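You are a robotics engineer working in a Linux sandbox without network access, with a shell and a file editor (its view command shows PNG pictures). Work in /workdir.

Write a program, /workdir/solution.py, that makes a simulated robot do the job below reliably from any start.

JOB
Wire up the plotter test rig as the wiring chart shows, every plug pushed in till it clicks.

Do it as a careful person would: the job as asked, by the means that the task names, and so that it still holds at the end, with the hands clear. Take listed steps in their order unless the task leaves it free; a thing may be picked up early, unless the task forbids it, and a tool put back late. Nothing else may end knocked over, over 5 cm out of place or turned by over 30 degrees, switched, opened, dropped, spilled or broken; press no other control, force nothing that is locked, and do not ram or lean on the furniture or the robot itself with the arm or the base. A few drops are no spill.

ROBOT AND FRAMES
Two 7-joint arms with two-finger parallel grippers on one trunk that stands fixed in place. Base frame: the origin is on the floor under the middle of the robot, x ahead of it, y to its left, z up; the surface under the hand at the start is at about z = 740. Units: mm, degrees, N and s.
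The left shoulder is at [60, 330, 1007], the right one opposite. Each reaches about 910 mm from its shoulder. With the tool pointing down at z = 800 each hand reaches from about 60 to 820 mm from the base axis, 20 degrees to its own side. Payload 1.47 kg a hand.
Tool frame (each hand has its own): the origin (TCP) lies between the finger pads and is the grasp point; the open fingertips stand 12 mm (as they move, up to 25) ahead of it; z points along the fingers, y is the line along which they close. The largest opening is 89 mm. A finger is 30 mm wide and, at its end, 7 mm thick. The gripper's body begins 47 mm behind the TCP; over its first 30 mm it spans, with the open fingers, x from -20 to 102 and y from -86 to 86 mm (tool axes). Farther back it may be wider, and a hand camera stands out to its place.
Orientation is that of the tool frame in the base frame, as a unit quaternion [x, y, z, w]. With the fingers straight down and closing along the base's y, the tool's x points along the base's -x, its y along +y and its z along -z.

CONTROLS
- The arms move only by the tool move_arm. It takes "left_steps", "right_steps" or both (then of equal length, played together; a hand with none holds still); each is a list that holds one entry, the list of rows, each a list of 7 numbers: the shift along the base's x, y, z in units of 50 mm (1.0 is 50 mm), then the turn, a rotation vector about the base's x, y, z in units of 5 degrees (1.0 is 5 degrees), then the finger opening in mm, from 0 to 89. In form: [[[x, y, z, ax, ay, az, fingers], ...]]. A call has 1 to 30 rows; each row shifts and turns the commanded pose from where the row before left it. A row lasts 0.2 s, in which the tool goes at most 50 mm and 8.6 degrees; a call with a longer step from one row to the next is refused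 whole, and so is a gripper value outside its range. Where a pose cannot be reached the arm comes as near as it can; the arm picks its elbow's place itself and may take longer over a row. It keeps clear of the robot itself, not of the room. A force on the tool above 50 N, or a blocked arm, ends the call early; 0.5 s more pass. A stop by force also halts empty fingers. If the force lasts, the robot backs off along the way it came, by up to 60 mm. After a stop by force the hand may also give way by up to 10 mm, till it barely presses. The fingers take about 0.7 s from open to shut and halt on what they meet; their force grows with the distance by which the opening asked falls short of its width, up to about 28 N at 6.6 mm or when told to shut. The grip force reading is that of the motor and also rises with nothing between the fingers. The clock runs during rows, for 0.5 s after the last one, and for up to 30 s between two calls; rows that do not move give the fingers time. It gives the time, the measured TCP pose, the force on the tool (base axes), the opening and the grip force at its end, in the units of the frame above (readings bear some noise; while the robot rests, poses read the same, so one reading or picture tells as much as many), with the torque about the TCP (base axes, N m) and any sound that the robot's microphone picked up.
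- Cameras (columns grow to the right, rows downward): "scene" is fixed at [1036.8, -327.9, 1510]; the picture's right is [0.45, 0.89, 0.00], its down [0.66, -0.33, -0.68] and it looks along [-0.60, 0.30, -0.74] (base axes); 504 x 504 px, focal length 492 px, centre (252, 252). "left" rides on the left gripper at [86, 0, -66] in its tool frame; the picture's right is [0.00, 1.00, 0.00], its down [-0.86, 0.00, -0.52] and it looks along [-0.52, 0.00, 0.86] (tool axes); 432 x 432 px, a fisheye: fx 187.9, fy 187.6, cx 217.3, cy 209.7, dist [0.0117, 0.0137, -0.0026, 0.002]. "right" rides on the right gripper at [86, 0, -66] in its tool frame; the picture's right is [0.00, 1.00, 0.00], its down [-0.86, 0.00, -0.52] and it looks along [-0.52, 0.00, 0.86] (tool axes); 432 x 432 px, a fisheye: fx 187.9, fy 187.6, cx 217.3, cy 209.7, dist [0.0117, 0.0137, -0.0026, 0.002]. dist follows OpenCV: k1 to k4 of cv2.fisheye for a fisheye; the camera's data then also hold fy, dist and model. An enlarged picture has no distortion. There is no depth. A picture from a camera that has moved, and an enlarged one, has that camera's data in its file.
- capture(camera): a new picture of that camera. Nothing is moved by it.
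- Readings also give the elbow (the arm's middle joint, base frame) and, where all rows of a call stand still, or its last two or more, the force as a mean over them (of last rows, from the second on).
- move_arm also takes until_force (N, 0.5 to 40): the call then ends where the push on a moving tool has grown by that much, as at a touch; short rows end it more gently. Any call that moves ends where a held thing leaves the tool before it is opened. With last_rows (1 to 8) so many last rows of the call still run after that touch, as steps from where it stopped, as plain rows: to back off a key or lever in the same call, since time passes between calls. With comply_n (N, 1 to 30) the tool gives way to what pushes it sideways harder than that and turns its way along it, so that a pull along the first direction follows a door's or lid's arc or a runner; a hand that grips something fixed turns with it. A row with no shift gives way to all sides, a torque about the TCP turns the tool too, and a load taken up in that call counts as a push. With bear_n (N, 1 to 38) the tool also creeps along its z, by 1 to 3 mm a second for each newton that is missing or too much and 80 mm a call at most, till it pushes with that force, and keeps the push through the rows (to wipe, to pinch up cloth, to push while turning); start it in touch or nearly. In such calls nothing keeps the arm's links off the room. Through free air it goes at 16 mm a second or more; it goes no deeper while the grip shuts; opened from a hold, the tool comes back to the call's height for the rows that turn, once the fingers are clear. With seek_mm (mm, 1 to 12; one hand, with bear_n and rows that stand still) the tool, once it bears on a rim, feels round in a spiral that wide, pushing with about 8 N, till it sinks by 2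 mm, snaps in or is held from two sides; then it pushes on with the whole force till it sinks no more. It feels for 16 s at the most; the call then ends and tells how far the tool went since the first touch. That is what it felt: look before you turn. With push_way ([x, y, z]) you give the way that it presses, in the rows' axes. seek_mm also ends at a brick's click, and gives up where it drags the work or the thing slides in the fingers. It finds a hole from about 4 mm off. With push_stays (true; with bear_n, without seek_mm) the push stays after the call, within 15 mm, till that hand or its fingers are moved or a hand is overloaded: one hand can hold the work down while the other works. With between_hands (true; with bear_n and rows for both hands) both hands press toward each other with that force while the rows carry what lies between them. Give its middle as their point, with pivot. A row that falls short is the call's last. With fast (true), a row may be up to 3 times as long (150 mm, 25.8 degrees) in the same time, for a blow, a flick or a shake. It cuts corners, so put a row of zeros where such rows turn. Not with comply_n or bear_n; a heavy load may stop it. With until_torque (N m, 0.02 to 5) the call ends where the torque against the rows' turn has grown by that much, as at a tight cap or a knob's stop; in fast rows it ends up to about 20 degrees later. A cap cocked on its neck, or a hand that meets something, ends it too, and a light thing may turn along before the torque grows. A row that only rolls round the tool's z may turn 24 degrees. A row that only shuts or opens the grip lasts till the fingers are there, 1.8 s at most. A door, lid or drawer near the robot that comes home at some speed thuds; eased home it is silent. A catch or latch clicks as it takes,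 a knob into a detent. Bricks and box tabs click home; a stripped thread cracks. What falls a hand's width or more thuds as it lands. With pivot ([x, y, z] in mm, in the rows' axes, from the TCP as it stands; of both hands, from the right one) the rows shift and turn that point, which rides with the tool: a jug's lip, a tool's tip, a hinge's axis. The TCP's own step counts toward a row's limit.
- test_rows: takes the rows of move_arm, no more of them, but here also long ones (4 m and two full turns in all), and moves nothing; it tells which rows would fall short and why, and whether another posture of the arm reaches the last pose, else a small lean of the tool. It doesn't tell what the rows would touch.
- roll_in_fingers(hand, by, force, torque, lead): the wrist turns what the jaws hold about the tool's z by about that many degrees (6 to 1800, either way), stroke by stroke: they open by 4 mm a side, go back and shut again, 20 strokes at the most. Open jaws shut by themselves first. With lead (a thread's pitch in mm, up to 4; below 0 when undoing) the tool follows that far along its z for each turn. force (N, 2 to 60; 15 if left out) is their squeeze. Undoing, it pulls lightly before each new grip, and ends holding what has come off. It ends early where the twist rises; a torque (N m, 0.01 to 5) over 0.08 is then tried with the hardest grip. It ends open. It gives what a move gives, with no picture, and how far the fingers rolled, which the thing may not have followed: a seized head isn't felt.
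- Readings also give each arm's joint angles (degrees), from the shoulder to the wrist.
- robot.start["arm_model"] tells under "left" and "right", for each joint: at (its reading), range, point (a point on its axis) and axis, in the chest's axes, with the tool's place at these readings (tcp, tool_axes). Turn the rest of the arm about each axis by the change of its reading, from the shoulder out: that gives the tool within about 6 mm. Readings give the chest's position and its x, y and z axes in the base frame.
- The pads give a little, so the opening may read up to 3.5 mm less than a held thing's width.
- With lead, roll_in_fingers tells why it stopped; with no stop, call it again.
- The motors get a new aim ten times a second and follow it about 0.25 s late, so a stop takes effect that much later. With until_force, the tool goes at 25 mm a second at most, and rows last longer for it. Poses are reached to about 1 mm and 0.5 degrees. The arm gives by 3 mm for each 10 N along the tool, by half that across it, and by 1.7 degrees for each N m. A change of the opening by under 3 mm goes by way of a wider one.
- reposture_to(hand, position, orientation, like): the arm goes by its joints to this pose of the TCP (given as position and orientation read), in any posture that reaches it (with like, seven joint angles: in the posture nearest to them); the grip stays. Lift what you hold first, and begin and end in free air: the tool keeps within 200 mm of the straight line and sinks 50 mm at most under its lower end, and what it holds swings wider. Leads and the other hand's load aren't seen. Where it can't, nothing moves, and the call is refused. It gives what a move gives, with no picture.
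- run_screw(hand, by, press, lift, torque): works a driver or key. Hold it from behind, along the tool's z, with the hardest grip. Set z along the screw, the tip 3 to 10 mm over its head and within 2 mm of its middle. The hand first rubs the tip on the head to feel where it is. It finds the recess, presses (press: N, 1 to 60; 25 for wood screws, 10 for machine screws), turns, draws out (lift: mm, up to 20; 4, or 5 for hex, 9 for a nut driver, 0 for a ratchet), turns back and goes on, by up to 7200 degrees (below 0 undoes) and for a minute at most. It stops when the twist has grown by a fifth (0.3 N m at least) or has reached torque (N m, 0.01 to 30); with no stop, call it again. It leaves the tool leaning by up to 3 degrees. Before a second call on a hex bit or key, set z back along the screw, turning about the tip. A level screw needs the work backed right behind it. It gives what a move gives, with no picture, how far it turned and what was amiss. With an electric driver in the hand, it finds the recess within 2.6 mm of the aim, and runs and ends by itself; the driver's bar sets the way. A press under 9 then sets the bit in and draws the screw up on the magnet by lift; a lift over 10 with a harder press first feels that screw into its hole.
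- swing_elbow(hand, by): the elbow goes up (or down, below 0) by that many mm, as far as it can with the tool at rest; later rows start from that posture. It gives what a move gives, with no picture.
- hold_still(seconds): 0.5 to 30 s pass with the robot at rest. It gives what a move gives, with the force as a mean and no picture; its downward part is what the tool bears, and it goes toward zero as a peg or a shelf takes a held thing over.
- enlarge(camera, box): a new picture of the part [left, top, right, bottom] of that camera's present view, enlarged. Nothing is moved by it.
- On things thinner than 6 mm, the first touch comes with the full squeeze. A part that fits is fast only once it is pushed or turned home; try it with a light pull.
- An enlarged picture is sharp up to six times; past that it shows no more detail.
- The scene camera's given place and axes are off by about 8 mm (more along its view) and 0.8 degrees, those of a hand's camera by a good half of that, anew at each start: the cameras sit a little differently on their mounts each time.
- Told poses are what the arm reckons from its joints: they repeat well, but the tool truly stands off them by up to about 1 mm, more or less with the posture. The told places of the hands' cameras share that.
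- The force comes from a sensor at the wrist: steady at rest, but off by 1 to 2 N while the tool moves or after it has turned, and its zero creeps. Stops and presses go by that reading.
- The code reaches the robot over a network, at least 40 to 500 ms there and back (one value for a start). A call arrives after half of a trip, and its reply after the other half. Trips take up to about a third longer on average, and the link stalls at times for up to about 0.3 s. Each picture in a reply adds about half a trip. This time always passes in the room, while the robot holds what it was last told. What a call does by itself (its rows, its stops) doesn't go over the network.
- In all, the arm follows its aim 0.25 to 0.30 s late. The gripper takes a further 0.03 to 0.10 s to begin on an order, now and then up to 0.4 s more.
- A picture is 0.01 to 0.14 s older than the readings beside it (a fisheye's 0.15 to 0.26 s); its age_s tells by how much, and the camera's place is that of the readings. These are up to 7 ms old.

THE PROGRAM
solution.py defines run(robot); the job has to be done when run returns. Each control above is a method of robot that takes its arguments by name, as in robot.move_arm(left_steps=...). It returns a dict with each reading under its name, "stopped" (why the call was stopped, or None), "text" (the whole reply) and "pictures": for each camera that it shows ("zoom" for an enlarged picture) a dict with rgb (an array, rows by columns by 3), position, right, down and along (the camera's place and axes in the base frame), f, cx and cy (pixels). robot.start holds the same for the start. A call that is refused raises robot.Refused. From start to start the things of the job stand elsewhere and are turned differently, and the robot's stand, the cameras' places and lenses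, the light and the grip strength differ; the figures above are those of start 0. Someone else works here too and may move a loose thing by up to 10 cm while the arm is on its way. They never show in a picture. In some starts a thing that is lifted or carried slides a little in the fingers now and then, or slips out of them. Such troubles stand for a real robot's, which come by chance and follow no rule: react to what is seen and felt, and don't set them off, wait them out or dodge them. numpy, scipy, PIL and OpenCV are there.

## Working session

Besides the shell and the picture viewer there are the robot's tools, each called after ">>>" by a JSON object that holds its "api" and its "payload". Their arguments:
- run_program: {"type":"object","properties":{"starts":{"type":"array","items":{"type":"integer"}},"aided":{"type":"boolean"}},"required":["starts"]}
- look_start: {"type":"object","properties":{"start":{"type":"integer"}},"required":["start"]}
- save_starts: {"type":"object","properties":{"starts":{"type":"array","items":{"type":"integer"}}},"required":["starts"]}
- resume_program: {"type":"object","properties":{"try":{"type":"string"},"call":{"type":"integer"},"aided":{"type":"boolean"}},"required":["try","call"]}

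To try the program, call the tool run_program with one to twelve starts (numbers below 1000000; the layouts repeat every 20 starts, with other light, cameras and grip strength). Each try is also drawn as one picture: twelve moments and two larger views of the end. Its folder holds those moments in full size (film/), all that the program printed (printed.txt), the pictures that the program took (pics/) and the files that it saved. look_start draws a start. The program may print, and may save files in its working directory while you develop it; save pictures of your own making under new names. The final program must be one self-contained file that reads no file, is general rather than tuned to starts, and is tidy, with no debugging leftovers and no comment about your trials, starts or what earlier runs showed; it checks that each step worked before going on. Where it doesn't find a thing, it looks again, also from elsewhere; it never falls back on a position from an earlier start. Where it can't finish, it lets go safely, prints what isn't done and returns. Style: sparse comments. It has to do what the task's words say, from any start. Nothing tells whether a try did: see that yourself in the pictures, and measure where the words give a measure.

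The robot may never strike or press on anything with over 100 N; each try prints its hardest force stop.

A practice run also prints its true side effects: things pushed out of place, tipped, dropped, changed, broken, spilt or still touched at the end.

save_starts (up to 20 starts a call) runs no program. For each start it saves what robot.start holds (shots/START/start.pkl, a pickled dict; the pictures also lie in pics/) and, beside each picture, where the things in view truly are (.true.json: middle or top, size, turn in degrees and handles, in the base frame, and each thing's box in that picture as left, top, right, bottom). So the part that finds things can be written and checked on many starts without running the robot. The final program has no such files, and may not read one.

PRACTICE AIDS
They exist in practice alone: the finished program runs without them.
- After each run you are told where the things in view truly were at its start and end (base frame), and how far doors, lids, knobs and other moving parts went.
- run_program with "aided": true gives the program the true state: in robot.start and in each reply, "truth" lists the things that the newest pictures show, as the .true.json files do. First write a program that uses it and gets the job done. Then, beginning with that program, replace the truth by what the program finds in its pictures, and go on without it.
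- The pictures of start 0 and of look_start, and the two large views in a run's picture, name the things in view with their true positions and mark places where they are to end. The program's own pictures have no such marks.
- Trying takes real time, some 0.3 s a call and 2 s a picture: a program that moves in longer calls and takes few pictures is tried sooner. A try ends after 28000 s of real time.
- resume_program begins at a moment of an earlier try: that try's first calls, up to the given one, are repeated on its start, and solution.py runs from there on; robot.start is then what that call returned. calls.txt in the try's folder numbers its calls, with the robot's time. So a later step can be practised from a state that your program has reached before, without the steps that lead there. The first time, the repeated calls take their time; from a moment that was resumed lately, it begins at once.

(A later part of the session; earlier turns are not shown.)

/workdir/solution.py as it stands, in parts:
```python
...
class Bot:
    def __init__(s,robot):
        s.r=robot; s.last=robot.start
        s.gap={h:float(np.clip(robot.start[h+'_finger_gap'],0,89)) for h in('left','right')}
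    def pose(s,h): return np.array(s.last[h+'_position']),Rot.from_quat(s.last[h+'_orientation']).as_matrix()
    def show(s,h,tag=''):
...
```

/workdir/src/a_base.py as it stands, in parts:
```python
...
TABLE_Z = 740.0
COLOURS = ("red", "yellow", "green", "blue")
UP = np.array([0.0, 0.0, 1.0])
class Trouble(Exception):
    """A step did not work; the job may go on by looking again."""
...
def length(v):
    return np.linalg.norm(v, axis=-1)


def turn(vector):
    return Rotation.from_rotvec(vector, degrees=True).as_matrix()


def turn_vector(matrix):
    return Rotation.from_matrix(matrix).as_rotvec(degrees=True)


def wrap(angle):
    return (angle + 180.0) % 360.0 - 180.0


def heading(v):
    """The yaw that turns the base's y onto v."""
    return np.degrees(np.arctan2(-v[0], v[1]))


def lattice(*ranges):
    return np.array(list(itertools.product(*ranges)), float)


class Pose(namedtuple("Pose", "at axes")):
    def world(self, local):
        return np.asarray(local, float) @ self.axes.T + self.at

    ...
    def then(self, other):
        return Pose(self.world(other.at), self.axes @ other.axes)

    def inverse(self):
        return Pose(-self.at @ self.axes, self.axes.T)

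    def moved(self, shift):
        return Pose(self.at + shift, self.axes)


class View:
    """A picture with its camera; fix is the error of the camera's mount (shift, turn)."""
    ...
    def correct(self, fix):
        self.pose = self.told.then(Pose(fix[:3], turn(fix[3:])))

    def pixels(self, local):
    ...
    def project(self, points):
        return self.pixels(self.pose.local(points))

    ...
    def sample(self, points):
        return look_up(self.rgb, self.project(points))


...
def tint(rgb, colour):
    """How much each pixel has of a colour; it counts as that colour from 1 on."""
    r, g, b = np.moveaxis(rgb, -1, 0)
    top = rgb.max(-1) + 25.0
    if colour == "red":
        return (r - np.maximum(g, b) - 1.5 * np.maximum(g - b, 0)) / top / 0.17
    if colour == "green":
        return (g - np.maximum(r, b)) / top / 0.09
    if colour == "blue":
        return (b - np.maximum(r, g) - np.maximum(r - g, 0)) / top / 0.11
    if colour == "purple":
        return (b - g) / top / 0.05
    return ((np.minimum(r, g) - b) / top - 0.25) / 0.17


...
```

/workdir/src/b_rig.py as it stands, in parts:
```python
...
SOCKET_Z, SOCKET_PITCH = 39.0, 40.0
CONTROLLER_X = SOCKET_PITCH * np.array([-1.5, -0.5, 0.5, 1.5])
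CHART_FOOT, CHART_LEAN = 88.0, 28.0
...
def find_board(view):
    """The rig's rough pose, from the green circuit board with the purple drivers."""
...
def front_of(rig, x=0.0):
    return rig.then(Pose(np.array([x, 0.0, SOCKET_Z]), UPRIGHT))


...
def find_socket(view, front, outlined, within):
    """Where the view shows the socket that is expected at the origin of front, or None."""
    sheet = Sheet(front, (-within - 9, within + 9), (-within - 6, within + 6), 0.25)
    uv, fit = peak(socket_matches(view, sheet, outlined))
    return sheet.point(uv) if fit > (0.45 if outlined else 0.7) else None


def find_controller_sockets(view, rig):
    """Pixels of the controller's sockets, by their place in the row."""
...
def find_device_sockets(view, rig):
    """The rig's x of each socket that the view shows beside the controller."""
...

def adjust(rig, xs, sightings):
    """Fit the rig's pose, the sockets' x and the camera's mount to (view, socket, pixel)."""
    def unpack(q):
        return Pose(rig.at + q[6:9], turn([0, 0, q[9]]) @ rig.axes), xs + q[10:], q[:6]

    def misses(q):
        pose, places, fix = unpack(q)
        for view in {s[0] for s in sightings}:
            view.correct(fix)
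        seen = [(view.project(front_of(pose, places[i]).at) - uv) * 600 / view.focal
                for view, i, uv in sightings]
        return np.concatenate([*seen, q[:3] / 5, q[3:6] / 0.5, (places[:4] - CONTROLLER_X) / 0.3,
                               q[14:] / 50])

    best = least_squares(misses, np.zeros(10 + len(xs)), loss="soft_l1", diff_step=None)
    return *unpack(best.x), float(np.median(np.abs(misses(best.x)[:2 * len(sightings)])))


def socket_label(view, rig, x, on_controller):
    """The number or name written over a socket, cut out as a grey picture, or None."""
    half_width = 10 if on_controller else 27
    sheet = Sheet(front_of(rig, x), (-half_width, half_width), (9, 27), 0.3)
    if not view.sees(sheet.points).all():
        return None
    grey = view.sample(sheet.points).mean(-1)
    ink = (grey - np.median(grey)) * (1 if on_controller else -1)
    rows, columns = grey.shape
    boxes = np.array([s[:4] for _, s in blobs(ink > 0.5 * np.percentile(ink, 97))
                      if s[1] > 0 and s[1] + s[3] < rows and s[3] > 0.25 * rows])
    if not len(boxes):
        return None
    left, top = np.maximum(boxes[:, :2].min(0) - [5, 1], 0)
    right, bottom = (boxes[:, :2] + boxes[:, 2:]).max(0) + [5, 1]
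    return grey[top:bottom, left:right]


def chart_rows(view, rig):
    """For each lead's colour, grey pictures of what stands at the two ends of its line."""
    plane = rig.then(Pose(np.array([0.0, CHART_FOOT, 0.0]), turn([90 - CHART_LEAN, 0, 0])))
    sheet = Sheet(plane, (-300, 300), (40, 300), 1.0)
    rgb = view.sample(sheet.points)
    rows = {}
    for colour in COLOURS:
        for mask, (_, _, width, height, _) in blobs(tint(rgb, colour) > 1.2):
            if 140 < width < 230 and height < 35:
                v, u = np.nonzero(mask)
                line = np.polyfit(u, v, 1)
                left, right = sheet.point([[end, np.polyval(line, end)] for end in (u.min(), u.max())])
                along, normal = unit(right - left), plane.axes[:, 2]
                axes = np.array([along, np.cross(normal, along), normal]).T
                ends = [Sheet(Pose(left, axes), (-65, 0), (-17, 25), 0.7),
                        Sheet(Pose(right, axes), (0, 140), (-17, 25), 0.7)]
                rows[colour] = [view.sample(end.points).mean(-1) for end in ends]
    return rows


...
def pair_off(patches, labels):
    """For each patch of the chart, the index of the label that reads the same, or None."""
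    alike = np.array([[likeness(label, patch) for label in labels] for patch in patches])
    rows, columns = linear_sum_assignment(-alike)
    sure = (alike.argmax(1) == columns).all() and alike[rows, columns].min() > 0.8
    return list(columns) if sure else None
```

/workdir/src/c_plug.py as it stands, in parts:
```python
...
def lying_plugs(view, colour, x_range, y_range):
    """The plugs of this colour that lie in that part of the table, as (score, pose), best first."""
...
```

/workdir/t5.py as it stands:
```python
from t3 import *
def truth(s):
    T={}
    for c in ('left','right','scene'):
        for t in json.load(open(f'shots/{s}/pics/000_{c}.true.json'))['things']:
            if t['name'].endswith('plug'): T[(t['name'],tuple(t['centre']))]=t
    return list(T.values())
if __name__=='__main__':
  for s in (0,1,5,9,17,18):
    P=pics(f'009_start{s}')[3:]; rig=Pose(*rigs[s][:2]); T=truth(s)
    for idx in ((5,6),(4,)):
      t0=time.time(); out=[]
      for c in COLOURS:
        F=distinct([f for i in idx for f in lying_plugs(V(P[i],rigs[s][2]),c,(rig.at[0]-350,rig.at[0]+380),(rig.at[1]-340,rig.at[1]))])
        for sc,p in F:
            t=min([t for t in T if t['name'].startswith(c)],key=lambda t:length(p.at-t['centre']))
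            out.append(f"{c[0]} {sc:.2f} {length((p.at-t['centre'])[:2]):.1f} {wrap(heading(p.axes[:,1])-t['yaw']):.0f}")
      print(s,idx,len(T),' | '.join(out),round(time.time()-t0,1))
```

```bash
cd /workdir && cat > src/d_arm.py <<'E'


# ---------------------------------------------------------------- arms

FACING = np.array([[0.0, -1.0, 0.0], [-1.0, 0.0, 0.0], [0.0, 0.0, -1.0]])
FINGERTIP, FINGER_HALF = 24.7, 15.0
HAND_LENGTH, WRIST_OFFSET, ARM_LENGTH = 247.0, 76.0, 640.0
PICTURE_SIZE, SHARPEST_BOX = 432, 72


def attitude(yaw=0.0, tilt=0.0, roll=0.0):
    """Tool axes, fingers down and camera toward -y; tilt points them to +y, roll to +x."""
    return Rotation.from_euler("ZYX", [yaw, -roll, tilt], degrees=True).as_matrix() @ FACING


def hand_points(opening):
    """Points on the skin of the fingers, knuckles, body and camera, in the tool frame."""
    inner, across = opening / 2, np.linspace(-FINGER_HALF, FINGER_HALF, 5)
    half = np.vstack([lattice(across, [inner, inner + 7], [FINGERTIP, 20]),
                      lattice(across, [inner, inner + 7, inner + 13.5], [16.5, 8, 0, -10, -20]),
                      lattice([-6, 6], [inner / 2 + 37], [-28]), lattice([-6, 6], [61], [-41]),
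                      lattice([-24, 0, 24], [0, 25, 51], [-47]),
                      lattice([-37, 0, 37], [0, 25, 51], [-72, -100, -140, -190, -240]),
                      lattice([70, 104], [22], [-50, -90])])
    return np.vstack([half, half * [1, -1, 1]])


class Arm:
    def __init__(self, robot, side):
        self.robot, self.side, self.reading = robot, side, robot.start
        self.shoulder = np.array([60.0, 330.0 if side == "left" else -330.0, 1007.0])
        self.middle_yaw = 55.0 if side == "left" else 110.0
        self.opening = min(self.gap, 89.0)
        self.fix = np.zeros(6)
        self.lens = View(robot.start["pictures"][side], self.fix)
        self.mount = self.pose.inverse().then(self.lens.told)
        self.sounds = ""

    @property
    def pose(self):
        return Pose(np.array(self.reading[self.side + "_position"], float),
                    Rotation.from_quat(self.reading[self.side + "_orientation"]).as_matrix())

    @property
    def gap(self):
        return float(self.reading[self.side + "_finger_gap"])

    def angles(self, axes):
        yaw, roll, tilt = Rotation.from_matrix(axes @ FACING).as_euler("ZYX", degrees=True)
        return np.array([self.middle_yaw + wrap(yaw - self.middle_yaw), tilt, -roll])

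    def spare(self, tool):
        """By how many mm the arm is longer than it need be to put the tool there."""
        x, y, z = tool.local(self.shoulder) + [0, 0, HAND_LENGTH]
        twist = self.angles(tool.axes)[0] - heading(tool.at - self.shoulder) - 180
        if abs(twist) > 160:
            return -abs(twist)
        return ARM_LENGTH - np.hypot(z, np.hypot(x, y) - WRIST_OFFSET)

    def path(self, goals, stride=35.0):
        """Poses a row apart from here through the goals, never turning past the wrist's ends."""
        poses = [self.pose]
        for goal in goals:
            start = poses[-1]
            first, last = self.angles(start.axes), self.angles(goal.axes)
            count = int(np.ceil(max(length(goal.at - start.at) / stride,
                                    np.abs(last - first).sum() / min(8.0, stride), 1)))
            poses += [Pose(start.at + share * (goal.at - start.at), attitude(*first + share * (last - first)))
                      for share in np.arange(1, count + 1) / count]
        return poses

    def play(self, steps, **options):
        """Run rows of (shift, turn); tells why they were stopped, or None."""
        rows = [[*map(float, step / np.repeat([50, 5], 3)), float(self.opening)] for step in steps]
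        for first in range(0, len(rows), 30):
            self.reading = self.robot.move_arm(**{self.side + "_steps": [rows[first:first + 30]]}, **options)
            self.sounds += f" {self.reading.get('heard') or ''}"
            if self.reading["stopped"]:
                break
        return self.reading["stopped"]

    def glide(self, goals, stride=35.0, **options):
        poses = self.path(goals, stride)
        return self.play([np.concatenate([b.at - a.at, turn_vector(b.axes @ a.axes.T)])
                          for a, b in zip(poses, poses[1:])], **options)

    def move(self, *goals, stride=35.0, within=None):
        """Go through free air; with within, trim the last pose to that many mm."""
        stopped = self.glide(goals, stride)
        for _ in range(3):
            if stopped or not within or length(self.pose.at - goals[-1].at) <= within:
                break
            stopped = self.glide(goals[-1:])
        if stopped or length(self.pose.at - goals[-1].at) > 8:
            raise Trouble(f"the {self.side} arm did not get there ({stopped or 'it fell short'})")

    def feel(self, goal, force=5.0):
        """Go gently until something is touched; tells how far short of the goal that was."""
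        self.glide([goal], 5.0, until_force=force)
        return length(self.pose.at - goal.at)

    def set_fingers(self, opening):
        self.opening = opening
        self.play(np.zeros((1, 6)))

    def capture(self):
        self.play(np.zeros((1, 6)))
        return View(self.robot.capture(camera=self.side)["pictures"][self.side], self.fix)

    def look_at(self, points, rest=True):
        """An enlarged picture that takes in these points."""
        if rest:
            self.play(np.zeros((1, 6)))
        camera = self.pose.then(self.mount).then(Pose(self.fix[:3], turn(self.fix[3:])))
        uv = self.lens.pixels(camera.local(points))
        half = np.clip((uv.max(0) - uv.min(0)).max(), SHARPEST_BOX, 220) / 2
        middle = np.clip((uv.max(0) + uv.min(0)) / 2, half, PICTURE_SIZE - half)
        box = [int(round(edge)) for edge in (*middle - half, *middle + half)]
        return View(self.robot.enlarge(camera=self.side, box=box)["pictures"]["zoom"], self.fix)

    def viewpoint(self, point, axes, distance):
        """The tool's pose from which its camera sees the point, clear of the fingers."""
        sight = turn([0, 8, 0]) @ self.mount.axes[:, 2]
        return Pose(point - axes @ (self.mount.at + distance * sight), axes)


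class Obstacles:
    """Boxes that the hand keeps off, each a pose with its lower and upper corner."""

    def __init__(self, boxes):
        self.at = np.array([pose.world(np.add(low, high) / 2) for pose, low, high in boxes])
        self.axes = np.array([pose.axes for pose, _, _ in boxes])
        self.half = np.array([np.subtract(high, low) / 2 for _, low, high in boxes])

    def room(self, tool, opening):
        """The least distance of the hand from any box; below 0 inside one."""
        local = (tool.world(hand_points(opening))[None] - self.at[:, None]) @ self.axes
        outside = np.abs(local) - self.half[:, None]
        return float((length(np.maximum(outside, 0)) + np.minimum(outside.max(-1), 0)).min())
E
cat > src/e_job.py <<'E'


# ---------------------------------------------------------------- grips

Grip = namedtuple("Grip", "arm tool opening hold")
SEATED = Pose(np.array([0.0, -BODY_END - 0.5, SOCKET_Z]), np.eye(3))
CARRY_Z, STANDOFF = TABLE_Z + 75.0, 31.0
SIDE_POINTS = lattice([0], np.linspace(-12, 12, 9), np.linspace(-5.5, 5.5, 6))


def hold_of(ahead, deep, tilt=0.0, roll=0.0, yaw=0.0):
    """The pose in the tool frame of a plug that is ahead of the fingers' middle by so much."""
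    return Pose(np.array([-ahead, 0.0, deep]), attitude(yaw, tilt, roll).T)


def tool_for(plug, hold):
    return plug.then(hold.inverse())


def pad_share(hold):
    """The share of the plug's side that lies on the pads."""
    x, _, z = hold.world(SIDE_POINTS).T
    return np.mean((np.abs(x) < FINGER_HALF - 0.5) & (z < FINGERTIP - 1))


def table_grip(arm, plug, floor, ahead, tilt, roll, askew, slack, flip=0.0):
    """A grip on a lying plug with the lowest fingertip floor above the table."""
    axes = attitude(heading(plug.axes[:, 1]) + askew + flip, tilt, roll)
    opening = PLUG_WIDTH + 2 * slack + 32 * np.sin(np.radians(abs(askew)))
    tips = lattice([ahead - FINGER_HALF, ahead + FINGER_HALF], [-opening / 2 - 7, opening / 2 + 7], [FINGERTIP])
    deep = (floor - PLUG_HEIGHT / 2 - (tips @ axes[2]).min()) / -axes[2, 2]
    middle = np.array([*plug.at[:2], LYING_Z])
    return Grip(arm, Pose(middle - axes @ [-ahead, 0, deep], axes), opening, hold_of(ahead, deep, tilt, 0, flip))


def by_cost(options, ideal, weights):
    return options[np.argsort(np.abs(options - ideal) @ weights, kind="stable")]


# ahead, tilt, roll, askew, slack
PLUGGING_GRIPS = by_cost(lattice([8, 11, 14], [-5, 0, 5, 10, 15, 20], [-4, 0, 4, 8], [-20, -10, 0, 10, 20], [3, 6]),
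                         [11, 0, 0, 0, 6], [1, 0.4, 1.5, 0.5, 1.2])
# the same and flip
SHIFTING_GRIPS = by_cost(lattice([-12, -6, 0, 6, 12, 17], range(-50, 41, 10), [0], [-24, -12, 0, 12, 24], [3, 7], [0, 180]),
                         [0, 0, 0, 0, 7, 0], [0.4, 0.3, 0, 0.5, 1.2, 0.01])


# ---------------------------------------------------------------- the job

LOOKOUTS = [(480, 0, 1080), (450, 150, 1130), (450, -130, 1080), (570, 20, 1130)]
SURVEY_ANGLES = [(0, 25, 0), (35, 20, 0), (0, 10, -20), (0, -5, 0), (0, 10, 30), (-35, 20, 0)]
RIGHT_PARK = np.array([350.0, -400.0, 1050.0])


class Job:
    def __init__(self, robot):
        self.robot = robot
        self.left, self.right = Arm(robot, "left"), Arm(robot, "right")
        self.rig = None
        self.xs = CONTROLLER_X
        self.wanted = {}
        self.seated = set()
        self.lying = {colour: [] for colour in COLOURS}
        self.table_view = None

    # ------------------------------------------------------------ where things are

    def seat(self, socket, back=0.0):
        """The pose of a plug that is home in the socket, or that much short of it."""
        return self.rig.then(SEATED.moved([self.xs[socket], -back, 0]))

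    def obstacles(self, lying=False, but=None):
        boxes = [(self.rig, (-295, -8, -20), (295, 100, 9)), (self.rig, (-83, 0, 0), (83, 80, 78)),
                 (self.rig, (-75, 10, 0), (75, 70, 88)),
                 (chart_plane(self.rig), (-290, 0, -20), (290, 310, 10))]
        for x in self.xs[4:]:
            boxes += [(self.rig, (x - 30, 0, 0), (x + 30, 80, 67)), (self.rig, (x - 26, 9, 0), (x + 26, 70, 131))]
        plugs = [self.seat(socket) for socket in self.seated]
        if lying:
            plugs += [plug for found in self.lying.values() for plug in found]
        for plug in plugs:
            if but is None or length(plug.at - but.at) > 11:
                boxes += [(plug, (-8, -BODY_END, -6.5), (8, BODY_END, 6.5)),
                          (plug, (-4.5, BOOT_END - 4, -4), (4.5, NOSE_END, 4))]
        return Obstacles(boxes)

    def travel(self, arm, goal, least_z=0.0, stride=35.0, within=None):
        """Go to the goal by the lowest way that keeps the hand off the rig."""
        obstacles, start, opening = self.obstacles(), arm.pose, max(arm.opening, arm.gap)
        needed = min(10, *(obstacles.room(end, opening) - 1 for end in (start, goal)))
        for z in np.maximum([0, 860, 900, 940, 990, 1060], least_z):
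            way = [end.moved(max(z - end.at[2], 0) * UP) for end in (start, goal)] + [goal]
            way = way[bool(start.at[2] >= z):3 - bool(goal.at[2] >= z)]
            if all(obstacles.room(pose, opening) > needed for pose in arm.path(way, 15)):
                return arm.move(*way, stride=stride, within=within)
        raise Trouble("there is no free way for the hand")

    def lookout(self, x=0.0):
        """The pose from which the left camera looks straight down on the leads."""
        return self.rig.then(Pose(np.array([x, -30.0, 230.0]), attitude(0, -31)))

    def face_corners(self, left, right):
        return self.rig.world(lattice([left, right], [0], [SOCKET_Z - 20, SOCKET_Z + 35]))

    def view_from(self, x, angles):
        axes = self.rig.axes @ attitude(*angles)
        self.travel(self.left, self.left.viewpoint(front_of(self.rig, x).at, axes, 220))

    # ------------------------------------------------------------ survey

    def find_rig(self):
        for place in LOOKOUTS:
            self.left.move(Pose(np.array(place, float), attitude()))
            self.rig = find_board(self.left.capture())
            if self.rig is not None:
                self.travel(self.left, self.lookout())
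                self.rig = find_board(self.left.capture()) or self.rig
                return
        raise Trouble("the rig was not found")

    def measure_rig(self):
        """Find the controller's sockets from all sides, which also shows how the camera sits."""
        sightings = []
        for angles in SURVEY_ANGLES:
            self.view_from(0, angles)
            view = self.left.look_at(self.face_corners(-95, 95))
            sightings += [(view, i, uv) for i, uv in find_controller_sockets(view, self.rig).items()]
            if len(sightings) >= 4:
                self.rig, self.left.fix, miss = adjust(self.rig, sightings)
        if len(sightings) < 12 or miss > 1:
            raise Trouble("the controller's sockets were not found")

    def read_rig(self):
        """Find the devices' sockets; gives the labels of all eight sockets."""
        numbers, devices = {}, {}
        for x, angles in ((0, (0, 25, 0)), (-90, (15, 20, 0)), (90, (-25, 20, 0)), (0, (0, 12, 0))):
            self.view_from(x, angles)
            if len(numbers) < 4:
                view = self.left.look_at(self.face_corners(-95, 95))
                labels = {i: socket_label(view, self.rig, at, True) for i, at in enumerate(CONTROLLER_X)}
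                numbers.update({i: label for i, label in labels.items() if label is not None})
            for side in (-1, 1):
                if x * side >= 0 and len(devices) < 4:
                    view = self.left.look_at(self.face_corners(100 * side, 290 * side))
                    for at in find_device_sockets(view, self.rig):
                        label = socket_label(view, self.rig, at, False)
                        if label is not None and all(abs(at - other) > 30 for other in devices):
                            devices[at] = label
            if len(numbers) == 4 and len(devices) == 4:
                self.xs = np.concatenate([CONTROLLER_X, sorted(devices)])
                return [numbers[i] for i in range(4)], [devices[at] for at in sorted(devices)]
        raise Trouble("not all sockets and their labels were found")

    def read_chart(self, numbers, names):
        corners = chart_plane(self.rig).world(lattice([-260, 0, 260], [60, 280], [0]))
        for x, y, tilt in ((0, 60, 20), (-60, 20, 25), (30, 0, 25), (-20, 90, 15)):
            self.travel(self.left, self.rig.then(Pose(np.array([x - 20, y, 360.0]), attitude(0, tilt))))
            rows = chart_rows(self.left.look_at(corners), self.rig)
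            if len(rows) == 4:
                starts = pair_off([ends[0] for ends in rows.values()], numbers)
                finishes = pair_off([ends[1] for ends in rows.values()], names)
                if starts and finishes:
                    for colour, start, finish in zip(rows, starts, finishes):
                        self.wanted[int(start)] = self.wanted[4 + int(finish)] = colour
                    return
        raise Trouble("the chart could not be read")

    def survey(self):
        self.right.move(Pose(RIGHT_PARK, self.right.pose.axes))
        for last in (False, False, True):
            try:
                self.find_rig()
                self.measure_rig()
                return self.read_chart(*self.read_rig())
            except Trouble:
                if last:
                    raise
                self.left.move(self.left.pose.moved((1080 - self.left.pose.at[2]) * UP))

    # ------------------------------------------------------------ finding and picking a plug

    def loose_count(self, colour):
        return sum(c == colour and socket not in self.seated for socket, c in self.wanted.items())

    def plugs_in(self, view, colour):
        x, y = self.rig.at[:2]
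        found = lying_plugs(view, colour, (x - 370, x + 380), (y - 370, y + 30))
        seated = [view.project(self.seat(socket).at) for socket in self.seated if self.wanted[socket] == colour]
        return [(score, plug) for score, plug in found
                if (self.rig.local(plug.at)[1] < -12 or abs(self.rig.local(plug.at)[0]) > 295)
                and all(length(view.project(plug.at) - uv) * length(plug.at - view.pose.at) > 9 * view.focal[0]
                        for uv in seated)]

    def close_look(self, arm, colour, guess, size=45):
        """The lying plug nearest to the guess in an enlarged picture, or None, and that picture."""
        view = arm.look_at(guess.at + lattice([-size, size], [-size, size], [0]))
        x, y = guess.at[:2]
        found = [plug for _, plug in lying_plugs(view, colour, (x - 40, x + 40), (y - 40, y + 40))]
        starts = sorted(found, key=lambda plug: length(plug.at - guess.at))[:1] + [guess]
        fits = [fit_plug(view, colour, Pose(np.array([*start.at[:2], TABLE_Z + z]),
                                            turn([0, 0, heading(start.axes[:, 1])]) @ turn([0, roll, 0])),
                         [6, 6, 1.5, 8, 8, 15])
                for start in starts for z, roll in ((PLUG_HEIGHT / 2, 0), (PLUG_WIDTH / 2, 90))]
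        plug, support = max(fits, key=lambda fit: fit[1])
        return plug if support > 0.55 else None, view

    def find_plugs(self, colour):
        """Look over the table for all loose plugs; those of this colour are checked closely."""
        self.left.opening = 60.0
        for x in (0, -170, 120):
            self.travel(self.left, self.lookout(x), 880)
            view = self.table_view = self.left.capture()
            for other in COLOURS:
                count = self.loose_count(other)
                found = self.plugs_in(view, other) if count else []
                self.lying[other] = [plug for score, plug in found[:count] if score > 0.8]
                if other == colour:
                    self.lying[colour] = []
                    for _, guess in found[:4]:
                        if len(self.lying[colour]) < count:
                            plug, _ = self.close_look(self.left, colour, guess)
                            if plug and all(length(plug.at - p.at) > 11 for p in self.lying[colour]):
                                self.lying[colour].append(plug)
            if self.lying[colour]:
                return self.lying[colour]
        raise Trouble(f"no loose {colour} plug was found")

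    def fits_socket(self, hold, socket, spare=0.0):
        """Whether the left hand can bring a plug that it holds so into the socket."""
        tools = [tool_for(self.seat(socket, back), hold) for back in (0, STANDOFF)]
        obstacles = self.obstacles(but=self.seat(socket))
        return all(self.left.spare(tool) > spare and obstacles.room(tool, 26) > 2 for tool in tools)

    def first_free(self, grips, plug):
        obstacles = self.obstacles(True, plug)
        for grip in grips:
            if grip.arm.spare(grip.tool) > 0 and pad_share(grip.hold) > 0.22 and all(
                    obstacles.room(grip.tool.moved(-up * grip.tool.axes[:, 2]), grip.opening) > 2
                    for up in (0, 15, 30, 50)):
                yield grip

    def plugging_grip(self, plug, socket, floor):
        grips = (table_grip(self.left, plug, floor, *option) for option in PLUGGING_GRIPS)
        return next((grip for grip in self.first_free(grips, plug) if self.fits_socket(grip.hold, socket)), None)

    def shifting_grip(self, plug, floor):
        grips = (table_grip(arm, plug, floor, *option)
                 for option in SHIFTING_GRIPS for arm in (self.left, self.right))
        above_table = (grip for grip in grips if grip.arm.spare(grip.tool) > 0
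                       and grip.tool.world(hand_points(grip.opening))[:, 2].min() > TABLE_Z + floor - 0.1)
        return next(self.first_free(above_table, plug), None)

    def hover(self, grip):
        if grip.arm is self.right:
            self.travel(self.left, Pose(np.array([380.0, 200.0, 1100.0]), attitude()))
        grip.arm.opening = 40.0
        above = grip.tool.moved(-70 * grip.tool.axes[:, 2])
        self.travel(grip.arm, above, min(above.at[2], 860))

    def close_on(self, grip, width):
        arm = grip.arm
        arm.opening = grip.opening
        arm.move(*(grip.tool.moved(-up * grip.tool.axes[:, 2]) for up in (60, 20)), stride=20, within=0.8)
        if arm.feel(grip.tool) > 4.5:
            raise Trouble("the fingers came down on something")
        arm.set_fingers(0.0)
        if abs(arm.gap - width) > 1.2:
            raise Trouble(f"the fingers closed to {arm.gap:.0f} mm, not {width:.0f}")

    def lift(self, arm, hold):
        """Draw the plug back from under whatever lies on its nose, and up."""
        plug = arm.pose.then(hold)
        back = arm.pose.moved(-18 * plug.axes[:, 1] + 8 * UP)
        if arm.spare(back) < 0:
            back = arm.pose.moved(8 * UP)
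        arm.move(back, back.moved(15 * UP), stride=8)

    def pick(self, colour, socket, toward):
        """Take up a loose plug of that colour with the left hand; gives its pose in the hand."""
        plugs = sorted(self.find_plugs(colour), key=lambda plug: -toward * plug.at[0])
        for plug in plugs:
            grip = self.plugging_grip(plug, socket, 2.0)
            if grip:
                break
        else:
            return self.shift(colour, plugs)
        self.hover(grip)
        plug, view = self.close_look(self.left, colour, plug)
        if plug is None:
            raise Trouble(f"the {colour} plug is no longer where it was seen")
        grip = self.plugging_grip(plug, socket, 5.0 if cable_beside(view, plug) else 2.0)
        if grip is None:
            raise Trouble(f"the {colour} plug cannot be gripped where it lies")
        self.close_on(grip, PLUG_WIDTH)
        self.lift(self.left, grip.hold)
        return grip.hold

    def shift(self, colour, plugs):
        """Move a plug to where the left hand can take it squarely."""
        for plug in plugs:
            grip = self.shifting_grip(plug, 1.5)
            if grip:
                self.hover(grip)
                self.close_on(grip, PLUG_WIDTH)
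                self.lift(grip.arm, grip.hold)
                self.lay_down(grip.arm, colour, grip.hold)
                self.let_go(grip.arm)
                return None
        raise Trouble(f"no {colour} plug can be gripped where it lies")

    def lay_down(self, arm, colour, hold):
        """Set the held plug down on a bare part of the table that both arms reach well."""
        here = self.rig.local(arm.pose.then(hold).at)
        places = lattice(range(-220, 221, 15), range(-190, -84, 15), [PLUG_HEIGHT / 2])
        around = lattice(range(-30, 31, 3), range(-33, 28, 3), [-3])
        rgb = self.table_view.sample(self.rig.world(places[:, None] + around))
        clutter = sum((tint(rgb, other) > 1).mean(1) * (0.3 if other == colour else 1) for other in COLOURS)
        for place in places[np.argsort(clutter * 3000 + length(places - here))]:
            plug = self.rig.then(Pose(place, np.eye(3)))
            tool = tool_for(plug, hold)
            if arm.spare(tool) > 5 and self.left.spare(tool_for(plug, hold_of(11, 20))) > 15:
                self.travel(arm, tool.moved(22 * UP), tool.at[2] + 35, 20)
                arm.feel(tool.moved(-6 * UP), 4.0)
                return
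        raise Trouble("there is no place to set the plug down")

    def let_go(self, arm, opening=28.0):
        """Open the fingers and draw them back; the right hand goes out of the way."""
        arm.set_fingers(max(opening, arm.gap))
        arm.move(arm.pose.moved(-45 * arm.pose.axes[:, 2]), stride=15)
        if arm is self.right:
            self.travel(arm, Pose(RIGHT_PARK, attitude(arm.angles(arm.pose.axes)[0])), 900)

    # ------------------------------------------------------------ plugging in

    def measure_hold(self, view, colour, hold):
        """The pose in the left hand of the plug that was last known to be held so."""
        tool = self.left.pose
        cornerwise = self.left.gap > PLUG_WIDTH + 1.5
        doubt = [3, 5, 5, 10, 8 if cornerwise else 1, 1.5]
        best = (None, 0.0)
        for along, pitch in lattice([0, -4, 4, -8, 8, -12], [0, -12, 12, -25, 25]):
            fit = fit_plug(view, colour, tool.then(hold), doubt, True, [0, along, 0, pitch, 0, 0])
            best = max(best, fit, key=lambda item: item[1])
            if best[1] > 0.85:
                break
        if best[1] < 0.6:
            raise Trouble(f"the {colour} plug is not seen between the fingers")
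        return tool.inverse().then(best[0])

    def line_up(self, colour, socket, hold):
        """Look at plug and socket together; gives the hold and the plug's pose when home."""
        for _ in range(3):
            self.left.move(tool_for(self.seat(socket, STANDOFF), hold), stride=15)
            front = front_of(self.rig, self.xs[socket])
            view = self.left.look_at(np.vstack([self.left.pose.then(hold).world(SIGNS * [14, 30, 10]),
                                                front.world(SIGNS * [14, 12, 0])]))
            before, hold = hold, self.measure_hold(view, colour, hold)
            if pad_share(hold) < 0.15 or not self.fits_socket(hold, socket, -6):
                raise Slipped(hold)
            if length(hold.at - before.at) < 4 and length(turn_vector(hold.axes @ before.axes.T)) < 5:
                break
        seen = find_socket(view, front, socket < 4, 4)
        return hold, self.seat(socket).moved(0 if seen is None else seen - front.at)

    def push_home(self):
        """Push the held plug in, feeling for the hole; tells whether it clicked."""
        self.left.sounds = ""
        self.left.play(np.zeros((3, 6)), bear_n=15, seek_mm=4, push_way=self.rig.axes[:, 1].tolist())
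        return self.left.sounds.rfind("snap") > self.left.sounds.rfind("pop")

    def plug_in(self, colour, socket, hold):
        """Carry the held plug to the socket and push it in till it clicks."""
        standoff = tool_for(self.seat(socket, STANDOFF), hold)
        self.travel(self.left, standoff, standoff.at[2] + 30, 20)
        for _ in range(3):
            hold, home = self.line_up(colour, socket, hold)
            near = home.moved(-(NOSE_END - BODY_END + 3) * home.axes[:, 1])
            self.left.move(tool_for(near, hold), stride=10, within=0.6)
            if self.push_home():
                self.seated.add(socket)
                return
            self.left.move(self.left.pose.moved(-20 * home.axes[:, 1]), stride=5)
        raise Slipped(hold)

    def far_hold(self, socket):
        """The least slanted corner grip with which the left hand reaches the socket."""
        holds = [hold_of(10, 16, tilt, roll) for roll in range(31, 48, 2) for tilt in (8, 3, 14)]
        hold = next((hold for hold in holds if self.fits_socket(hold, socket, 4)), None)
        if hold is None:
            raise Trouble("a socket is out of reach")
        return hold

    def retake(self, socket, hold):
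        """Grip the plug in the socket anew, across its corners, and draw it out."""
        grip = Grip(self.left, tool_for(self.seat(socket), hold), 32.0, hold)
        self.left.opening = grip.opening
        self.travel(self.left, grip.tool.moved(-60 * grip.tool.axes[:, 2]))
        self.close_on(grip, 20.2)
        self.seated.discard(socket)
        self.left.move(self.left.pose.moved(-STANDOFF * self.rig.axes[:, 1]), stride=4)

    def partner(self, socket):
        return next(s for s, colour in self.wanted.items() if colour == self.wanted[socket] and s != socket)

    def is_far(self, socket):
        return self.left.spare(tool_for(self.seat(socket, STANDOFF), hold_of(11, 19, 5))) < 4

    def connect(self, socket):
        """Bring a plug into the socket. To a far one it goes by way of the lead's own socket
        on the controller, which holds it while the hand takes a slanted grip."""
        colour, other = self.wanted[socket], self.partner(socket)
        first = other if self.is_far(socket) else socket
        if first not in self.seated:
            hold = self.pick(colour, first, np.sign(self.xs[socket] - self.xs[other]))
            if hold is None:
                return
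            self.plug_in(colour, first, hold)
            self.let_go(self.left)
        if first != socket:
            hold = self.far_hold(socket)
            self.retake(first, hold)
            self.plug_in(colour, socket, hold)
            self.let_go(self.left, 32.0)

    def recover(self, colour, hold=None):
        for arm in (self.left, self.right):
            if arm.opening == 0 and arm.gap > 3 and arm.pose.at[2] > TABLE_Z + 38:
                self.lay_down(arm, colour, hold or hold_of(11, 19))
            if arm.pose.at[2] < 860:
                self.let_go(arm)

    def order(self):
        """Far sockets come first, while there is room for the slanted hand at the controller."""
        devices = sorted(range(4, 8), key=lambda s: (not self.is_far(s), -self.xs[s]))
        return [socket for device in devices for socket in (device, self.partner(device))]

    def wire(self):
        for _ in range(24):
            waiting = [socket for socket in self.order() if socket not in self.seated]
            if not waiting:
                return
            try:
                self.connect(waiting[0])
            except Trouble as trouble:
                print(f"Trying again: {trouble}.")
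                self.recover(self.wanted[waiting[0]], getattr(trouble, "hold", None))


class Slipped(Trouble):
    def __init__(self, hold):
        super().__init__("the plug does not go in as it is held")
        self.hold = hold


def cable_beside(view, plug):
    rgb = view.sample(plug.world(lattice([*range(-23, -10), *range(11, 24)], range(-28, 8), [-4])[None]))
    return sum((tint(rgb, colour) > 1.3).sum() for colour in COLOURS) > 15


def run(robot):
    job = Job(robot)
    try:
        job.survey()
        job.wire()
        job.travel(job.left, job.lookout(), 900)
    except (Trouble, robot.Refused) as trouble:
        print(f"Stopped: {trouble}.")
    print("done", sorted(job.seated))
E
python3 - <<'E'
s=open('/workdir/src/b_rig.py').read()
a=s.index('def adjust('); b=s.index('def socket_label')
s=s[:a]+'''def adjust(rig, sightings):
    """Fit the rig's pose and the camera's mount to sightings (view, socket, pixel)."""
    def placed(q):
        return Pose(rig.at + q[6:9], turn([0, 0, q[9]]) @ rig.axes)

    def misses(q):
        for view in {s[0] for s in sightings}:
            view.correct(q[:6])
        seen = [(view.project(front_of(placed(q), CONTROLLER_X[i]).at) - uv) * 600 / view.focal
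                for view, i, uv in sightings]
        return np.concatenate([*seen, q[:3] / 5, q[3:6] / 0.5, q[6:] / [20, 20, 20, 3]])

    best = least_squares(misses, np.zeros(10), loss="soft_l1")
    return placed(best.x), best.x[:6], float(np.median(np.abs(best.fun[:-10])))


'''+s[b:]
s=s.replace('''def chart_rows(view, rig):''','''def chart_plane(rig):
    return rig.then(Pose(np.array([0.0, CHART_FOOT, 0.0]), turn([90 - CHART_LEAN, 0, 0])))


def chart_rows(view, rig):''').replace("    plane = rig.then(Pose(np.array([0.0, CHART_FOOT, 0.0]), turn([90 - CHART_LEAN, 0, 0])))\n    sheet","    plane = chart_plane(rig)\n    sheet")
open('/workdir/src/b_rig.py','w').write(s)
s=open('/workdir/src/a_base.py').read()
s=s.replace("(g - np.maximum(r, b)) / top / 0.09","(g - np.maximum(r, b) - 2) / top / 0.09").replace("(b - np.maximum(r, g) - np.maximum(r - g, 0)) / top / 0.11","(b - np.maximum(r, g) - np.maximum(r - g, 0) - 4) / top / 0.11")
open('/workdir/src/a_base.py','w').write(s)
E
cat > debug.py <<'E'


# ---- development only
import time as _time, traceback as _tb, builtins as _b, pickle as _pk
np.set_printoptions(precision=1, suppress=True, linewidth=200)
_LOG = []
_N = [0]
def _log(*a):
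    _LOG.append(" ".join(str(x) for x in a))
def _fmt(x):
    if isinstance(x, Pose):
        return f"P({x.at} {turn_vector(x.axes)})"
    if isinstance(x, Grip):
        return f"G({x.arm.side} {x.tool.at} {x.arm.angles(x.tool.axes)} o{x.opening:.0f} h{x.hold.at} sp{x.arm.spare(x.tool):.0f})"
    if isinstance(x, Arm): return x.side
    if isinstance(x, View): return "V"
    if isinstance(x, (list, tuple)): return "[" + ", ".join(_fmt(i) for i in x) + "]"
    if isinstance(x, np.ndarray) and x.size > 12: return "A"
    if isinstance(x, float): return f"{x:.2f}"
    return str(x)
_D = [0]
def _wrap(cls, name):
    f = getattr(cls, name, None)
    if f is None: return
    def g(self, *a, **k):
        _log("  " * _D[0] + f">{name}", _fmt(a))
        _D[0] += 1
        try:
            r = f(self, *a, **k)
        except Exception as e:
            _log("  " * _D[0] + f"!{name}", e)
            raise
        finally:
            _D[0] -= 1
        if r is not None: _log("  " * _D[0] + f"<{name}", _fmt(r))
        return r
    setattr(cls, name, g)
for _n in [n for n in vars(Job) if callable(getattr(Job, n)) and not n.startswith("_") and n not in
           "seat obstacles travel lookout face_corners view_from loose_count fits_socket first_free partner is_far order read_chart read_rig plugs_in clutter raised free_grips".split()]:
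    _wrap(Job, _n)
_fit = fit_plug
def fit_plug(*a, **k):
    r = _fit(*a, **k)
    if _LOG and _LOG[-1].lstrip().startswith("fits"): _LOG[-1] += f" {r[1]:.2f}"
    else: _log("  " * _D[0] + f"fits {r[1]:.2f}")
    return r
class _Robot:
    def __init__(s, r): s._r = r; s.start = r.start; s.Refused = r.Refused
    def __getattr__(s, n):
        def g(**k):
            _N[0] += 1
            r = getattr(s._r, n)(**k)
            if n == "move_arm":
                h = "left" if "left_steps" in k else "right"
                rows = k[h + "_steps"][0]
                if len(rows) > 1 or any(rows[0][:6]) or r["stopped"] or r.get("heard") or abs(r[h + "_finger_gap"] - rows[0][6]) > 2:
                    _log("  " * _D[0] + f"#{_N[0]} t{r['clock']:.0f} {h[0]} n{len(rows)}", r[h + "_position"], "F", r[h + "_contact_force"], "g", r[h + "_finger_gap"],
                         [x for x in k if not x.endswith("steps")] or "", (r["stopped"] or "")[:150], r.get("heard") or "", r.get(f"the {h} tool went since the first touch") or "",
                         "el", [round(v) for v in r[h + "_elbow"]])
            else:
                _log("  " * _D[0] + f"#{_N[0]} {n}")
            return r
        return g
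_init = Job.__init__
_J = []
def _i(self, robot):
    _init(self, robot); _J.append(self)
Job.__init__ = _i
_run = run
def run(robot):
    try:
        _run(_Robot(robot))
    except Exception:
        print(_tb.format_exc()[-900:])
    j = _J[0]
    _log("rig", _fmt(j.rig), j.xs, j.left.fix.round(2).tolist(), j.wanted)
    open("log.txt", "w").write("\n".join(_LOG) + "\n")
    _pk.dump(dict(rig=j.rig and tuple(j.rig), xs=j.xs, fix=j.left.fix, wanted=j.wanted), open("state.pkl", "wb"))
E
cat > build.sh <<'E'
#!/bin/sh
cd /workdir
if [ "$1" = final ]; then cat src/*.py > solution.py; else cat src/*.py debug.py $2 > solution.py; fi
python3 -c "import solution" && wc -l solution.py
E
chmod +x build.sh && ./build.sh && python3 t5.py | cut -c1-330
```

```text
1164 solution.py
0 (5, 6) 8 r 1.00 1.2 -2 | r 1.00 1.5 -1 | r 0.59 168.2 19 | y 1.00 0.3 0 | y 1.00 0.1 -1 | y 0.66 342.0 -50 | y 0.62 357.5 98 | g 1.00 0.6 2 | g 1.00 0.3 1 | g 0.74 414.5 -82 | g 0.59 398.0 70 | b 1.00 0.9 1 | b 1.00 0.6 0 0.9
0 (4,) 8 r 1.00 2.0 -3 | r 0.98 2.0 -1 | y 1.00 0.9 0 | y 0.99 1.2 -0 | y 0.61 354.7 103 | g 1.00 0.7 1 | g 1.00 0.9 0 | g 0.73 408.5 -120 | b 1.00 0.6 -0 | b 1.00 0.7 -1 1.0
1 (5, 6) 8 r 1.00 0.6 0 | r 1.00 0.7 -1 | y 1.00 0.7 -1 | y 1.00 0.8 -2 | y 0.70 361.3 65 | y 0.68 340.7 95 | y 0.60 330.2 -13 | g 1.00 0.3 1 | g 1.00 0.8 1 | g 0.74 470.5 -68 | g 0.73 455.0 -73 | g 0.58 441.3 75 | b 1.00 0.5 1 | b 1.00 1.0 1 1.1
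1 (4,) 8 r 1.00 0.5 -2 | r 0.99 0.6 -4 | y 1.00 0.4 -1 | y 0.99 1.0 -1 | g 1.00 0.8 1 | g 1.00 0.4 -0 | g 0.61 450.4 -110 | b 1.00 0.9 0 | b 0.99 1.6 0 0.8
5 (5, 6) 8 r 1.00 0.4 -0 | r 1.00 1.0 -1 | y 1.00 0.5 0 | y 1.00 1.2 0 | y 0.69 269.4 -29 | y 0.61 275.6 -171 | g 1.00 2.5 5 | g 1.00 3.7 4 | g 0.72 410.2 -112 | g 0.60 39.3 -168 | g 0.58 194.0 62 | g 0.56 182.8 47 | g 0.56 205.8 -115 | b 1.00 2.4 1 | b 0.90 4.5 -1 | b 0.78 206.3 -74 | b 0.77 104.7 -157 | b 0.76 152.0 -29 | b 0.
5 (4,) 8 r 1.00 1.0 -1 | r 0.99 0.5 -2 | y 0.99 1.2 0 | y 0.97 0.5 0 | y 0.56 270.2 -25 | g 0.95 1.3 1 | g 0.92 1.4 2 | b 0.97 2.5 3 | b 0.94 4.2 3 | b 0.82 150.5 -34 | b 0.77 117.9 -148 | b 0.73 208.9 -64 | b 0.72 91.1 -142 | b 0.62 196.4 -51 0.7
9 (5, 6) 8 r 1.00 0.9 0 | r 0.95 0.9 1 | r 0.68 38.8 166 | r 0.60 203.7 77 | r 0.58 183.0 -44 | r 0.55 107.1 -13 | y 1.00 0.5 -1 | y 1.00 0.7 -0 | y 0.64 287.4 -66 | y 0.61 303.9 83 | y 0.59 204.2 88 | g 1.00 0.5 0 | g 1.00 1.1 1 | g 0.77 360.6 -123 | g 0.62 161.2 4 | b 1.00 2.0 1 | b 1.00 2.0 2 0.8
9 (4,) 8 r 0.96 1.1 -1 | r 0.89 1.1 -1 | y 1.00 0.7 -0 | y 1.00 0.6 -1 | y 0.61 301.2 90 | g 1.00 1.3 0 | g 0.99 0.8 0 | g 0.74 360.5 -124 | b 1.00 2.3 2 | b 1.00 2.5 2 0.8
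17 (5, 6) 8 r 1.00 1.9 -1 | r 1.00 1.6 -2 | r 0.58 194.0 151 | y 1.00 0.5 -0 | y 1.00 0.4 0 | y 0.65 376.6 -36 | y 0.59 382.7 -26 | g 1.00 0.8 -1 | g 1.00 0.5 -1 | g 0.77 364.8 -127 | b 1.00 0.8 1 | b 1.00 0.9 -0 0.8
17 (4,) 8 r 1.00 1.4 -3 | r 0.97 1.8 -3 | y 1.00 1.1 -1 | y 0.99 0.8 -1 | g 1.00 1.2 -1 | g 1.00 0.3 0 | g 0.74 372.0 63 | b 1.00 1.3 0 | b 1.00 1.3 -1 0.5
18 (5, 6) 8 r 1.00 1.5 0 | r 1.00 0.4 -1 | y 1.00 0.9 0 | y 1.00 0.8 0 | y 0.64 305.2 -61 | y 0.57 313.0 164 | g 1.00 0.8 2 | g 1.00 1.1 2 | g 0.66 365.6 -138 | g 0.65 209.8 41 | b 1.00 1.8 2 | b 1.00 0.9 3 0.7
18 (4,) 8 r 0.90 0.8 -2 | r 0.87 1.2 -4 | y 0.97 0.7 0 | y 0.96 0.4 -0 | g 0.99 1.7 2 | g 0.97 1.1 1 | b 0.96 1.4 2 | b 0.96 2.0 3 0.7
```

>>> {"api": "run_program", "payload": {"starts": [0,1]}}

```text
start 0: the program ran to its end; ended at 253 s after 198 calls; force stops 0; side effects: none; picture: runs/010_start0/film.png
truly, at the start (base frame, mm): yellow lead middle [631.0, -58.0, 743.0]; yellow plug middle [556.0, 48.0, 746.0], turned 20.0 degrees; yellow plug middle [618.0, 71.0, 746.0], turned 20.0 degrees; blue lead middle [438.0, -178.0, 742.0]; blue plug middle [396.0, -56.0, 746.0], turned 5.0 degrees; blue plug middle [462.0, -51.0, 746.0], turned 5.0 degrees; red lead middle [753.0, -175.0, 743.0]; red plug middle [729.0, -47.0, 746.0], turned -4.0 degrees; red plug middle [795.0, -52.0, 746.0], turned -4.0 degrees; green lead middle [424.0, -61.0, 744.0]; green plug middle [431.0, 69.0, 746.0], turned -22.0 degrees; green plug middle [492.0, 44.0, 746.0], turned -22.0 degrees; wiring chart middle [547.0, 295.0, 873.0], turned 1.0 degrees
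truly, at the end (base frame, mm): yellow lead middle [632.0, -57.0, 743.0]; yellow plug middle [557.0, 48.0, 746.0], turned 27.0 degrees; yellow plug middle [618.0, 71.0, 746.0], turned 20.0 degrees; blue lead middle [648.0, -25.0, 752.0]; blue plug middle [463.0, 35.0, 746.0], turned 57.0 degrees; blue plug middle [780.0, 101.0, 779.0], turned -1.0 degrees; red lead middle [753.0, -175.0, 743.0]; red plug middle [729.0, -47.0, 746.0], turned -4.0 degrees; red plug middle [795.0, -52.0, 746.0], turned -4.0 degrees; green lead middle [587.0, -44.0, 745.0]; green plug middle [450.0, 19.0, 746.0], turned 71.0 degrees; green plug middle [536.0, 46.0, 748.0], turned 42.0 degrees; wiring chart middle [547.0, 295.0, 873.0], turned 1.0 degrees
Trying again: the fingers closed to 6 mm, not 16.
Trying again: no blue plug can be gripped where it lies.
Trying again: no blue plug can be gripped where it lies.
Trying again: no blue plug can be gripped where it lies.
Trying again: no blue plug can be gripped where it lies.
Trying again: no blue plug can be gripped where it lies.
Trying again: no blue plug can be gripped where it lies.
Trying again: no blue plug can be gripped where it lies.
Trying again: no blue plug can be gripped where it lies.
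Trying again: no blue plug can be gripped where it lies.
Trying again: no blue plug can be gripped where it lies.
Trying again: no blue plug can be gripped where it lies.
Trying again: no blue plug can be gripped where it lies.
Trying again: no blue plug can be gripped where it lies.
Trying again: no blue plug can be gripped where it lies.
Trying again: no blue plug can be gripped where it lies.
Trying again: no blue plug can be gripped where it lies.
Trying again: no blue plug can be gripped where it lies.
Trying again: no blue plug can be gripped where it lies.
Trying again: no blue plug can be gripped where it lies.
Trying again: no blue plug can be gripped where it lies.
Trying again: no blue plug can be gripped where it lies.
Trying again: no blue plug can be gripped where it lies.
done [7]

start 1: the program ran to its end; ended at 482 s after 396 calls; force stops 0; side effects: none; picture: runs/010_start1/film.png
truly, at the start (base frame, mm): yellow lead middle [554.0, -69.0, 743.0]; yellow plug middle [552.0, 61.0, 746.0], turned -13.0 degrees; yellow plug middle [616.0, 46.0, 746.0], turned -13.0 degrees; blue lead middle [292.0, -105.0, 744.0]; blue plug middle [262.0, 21.0, 746.0], turned -1.0 degrees; blue plug middle [327.0, 20.0, 746.0], turned -2.0 degrees; red lead middle [748.0, -53.0, 743.0]; red plug middle [671.0, 51.0, 746.0], turned 22.0 degrees; red plug middle [732.0, 76.0, 746.0], turned 22.0 degrees; green lead middle [369.0, -87.0, 743.0]; green plug middle [393.0, 40.0, 746.0], turned -26.0 degrees; green plug middle [453.0, 12.0, 746.0], turned -26.0 degrees; wiring chart middle [475.0, 296.0, 873.0], turned -1.0 degrees; contour slice middle [987.0, -119.0, 745.0], turned 0.0 degrees
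truly, at the end (base frame, mm): yellow lead middle [464.0, -20.0, 758.0]; yellow plug middle [400.0, 101.0, 778.0], turned 1.0 degrees; yellow plug middle [485.0, 101.0, 779.0], turned 0.0 degrees; blue lead middle [502.0, -22.0, 748.0]; blue plug middle [524.0, 101.0, 777.0], turned -4.0 degrees; blue plug middle [588.0, 68.0, 746.0], turned -13.0 degrees; red lead middle [439.0, -10.0, 762.0]; red plug middle [310.0, 101.0, 779.0], turned 1.0 degrees; red plug middle [565.0, 101.0, 779.0], turned -1.0 degrees; green lead middle [524.0, 11.0, 761.0]; green plug middle [602.0, 99.0, 777.0], turned -8.0 degrees; green plug middle [560.0, 90.0, 751.0], turned 0.0 degrees; wiring chart middle [475.0, 296.0, 873.0], turned -1.0 degrees
Trying again: no blue plug can be gripped where it lies.
Trying again: no blue plug can be gripped where it lies.
Trying again: no blue plug can be gripped where it lies.
Trying again: no blue plug can be gripped where it lies.
Trying again: no blue plug can be gripped where it lies.
Trying again: no blue plug can be gripped where it lies.
Trying again: no blue plug can be gripped where it lies.
Trying again: no blue plug can be gripped where it lies.
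Trying again: no blue plug can be gripped where it lies.
Trying again: no blue plug can be gripped where it lies.
Trying again: the plug does not go in as it is held.
Trying again: the left arm did not get there (stopped in row 7 (left hand): the held thing left the tool; the commanded pose is now the measured one).
Trying again: the plug does not go in as it is held.
Trying again: the plug does not go in as it is held.
done [0, 1, 2, 3, 4, 5, 6, 7]
```

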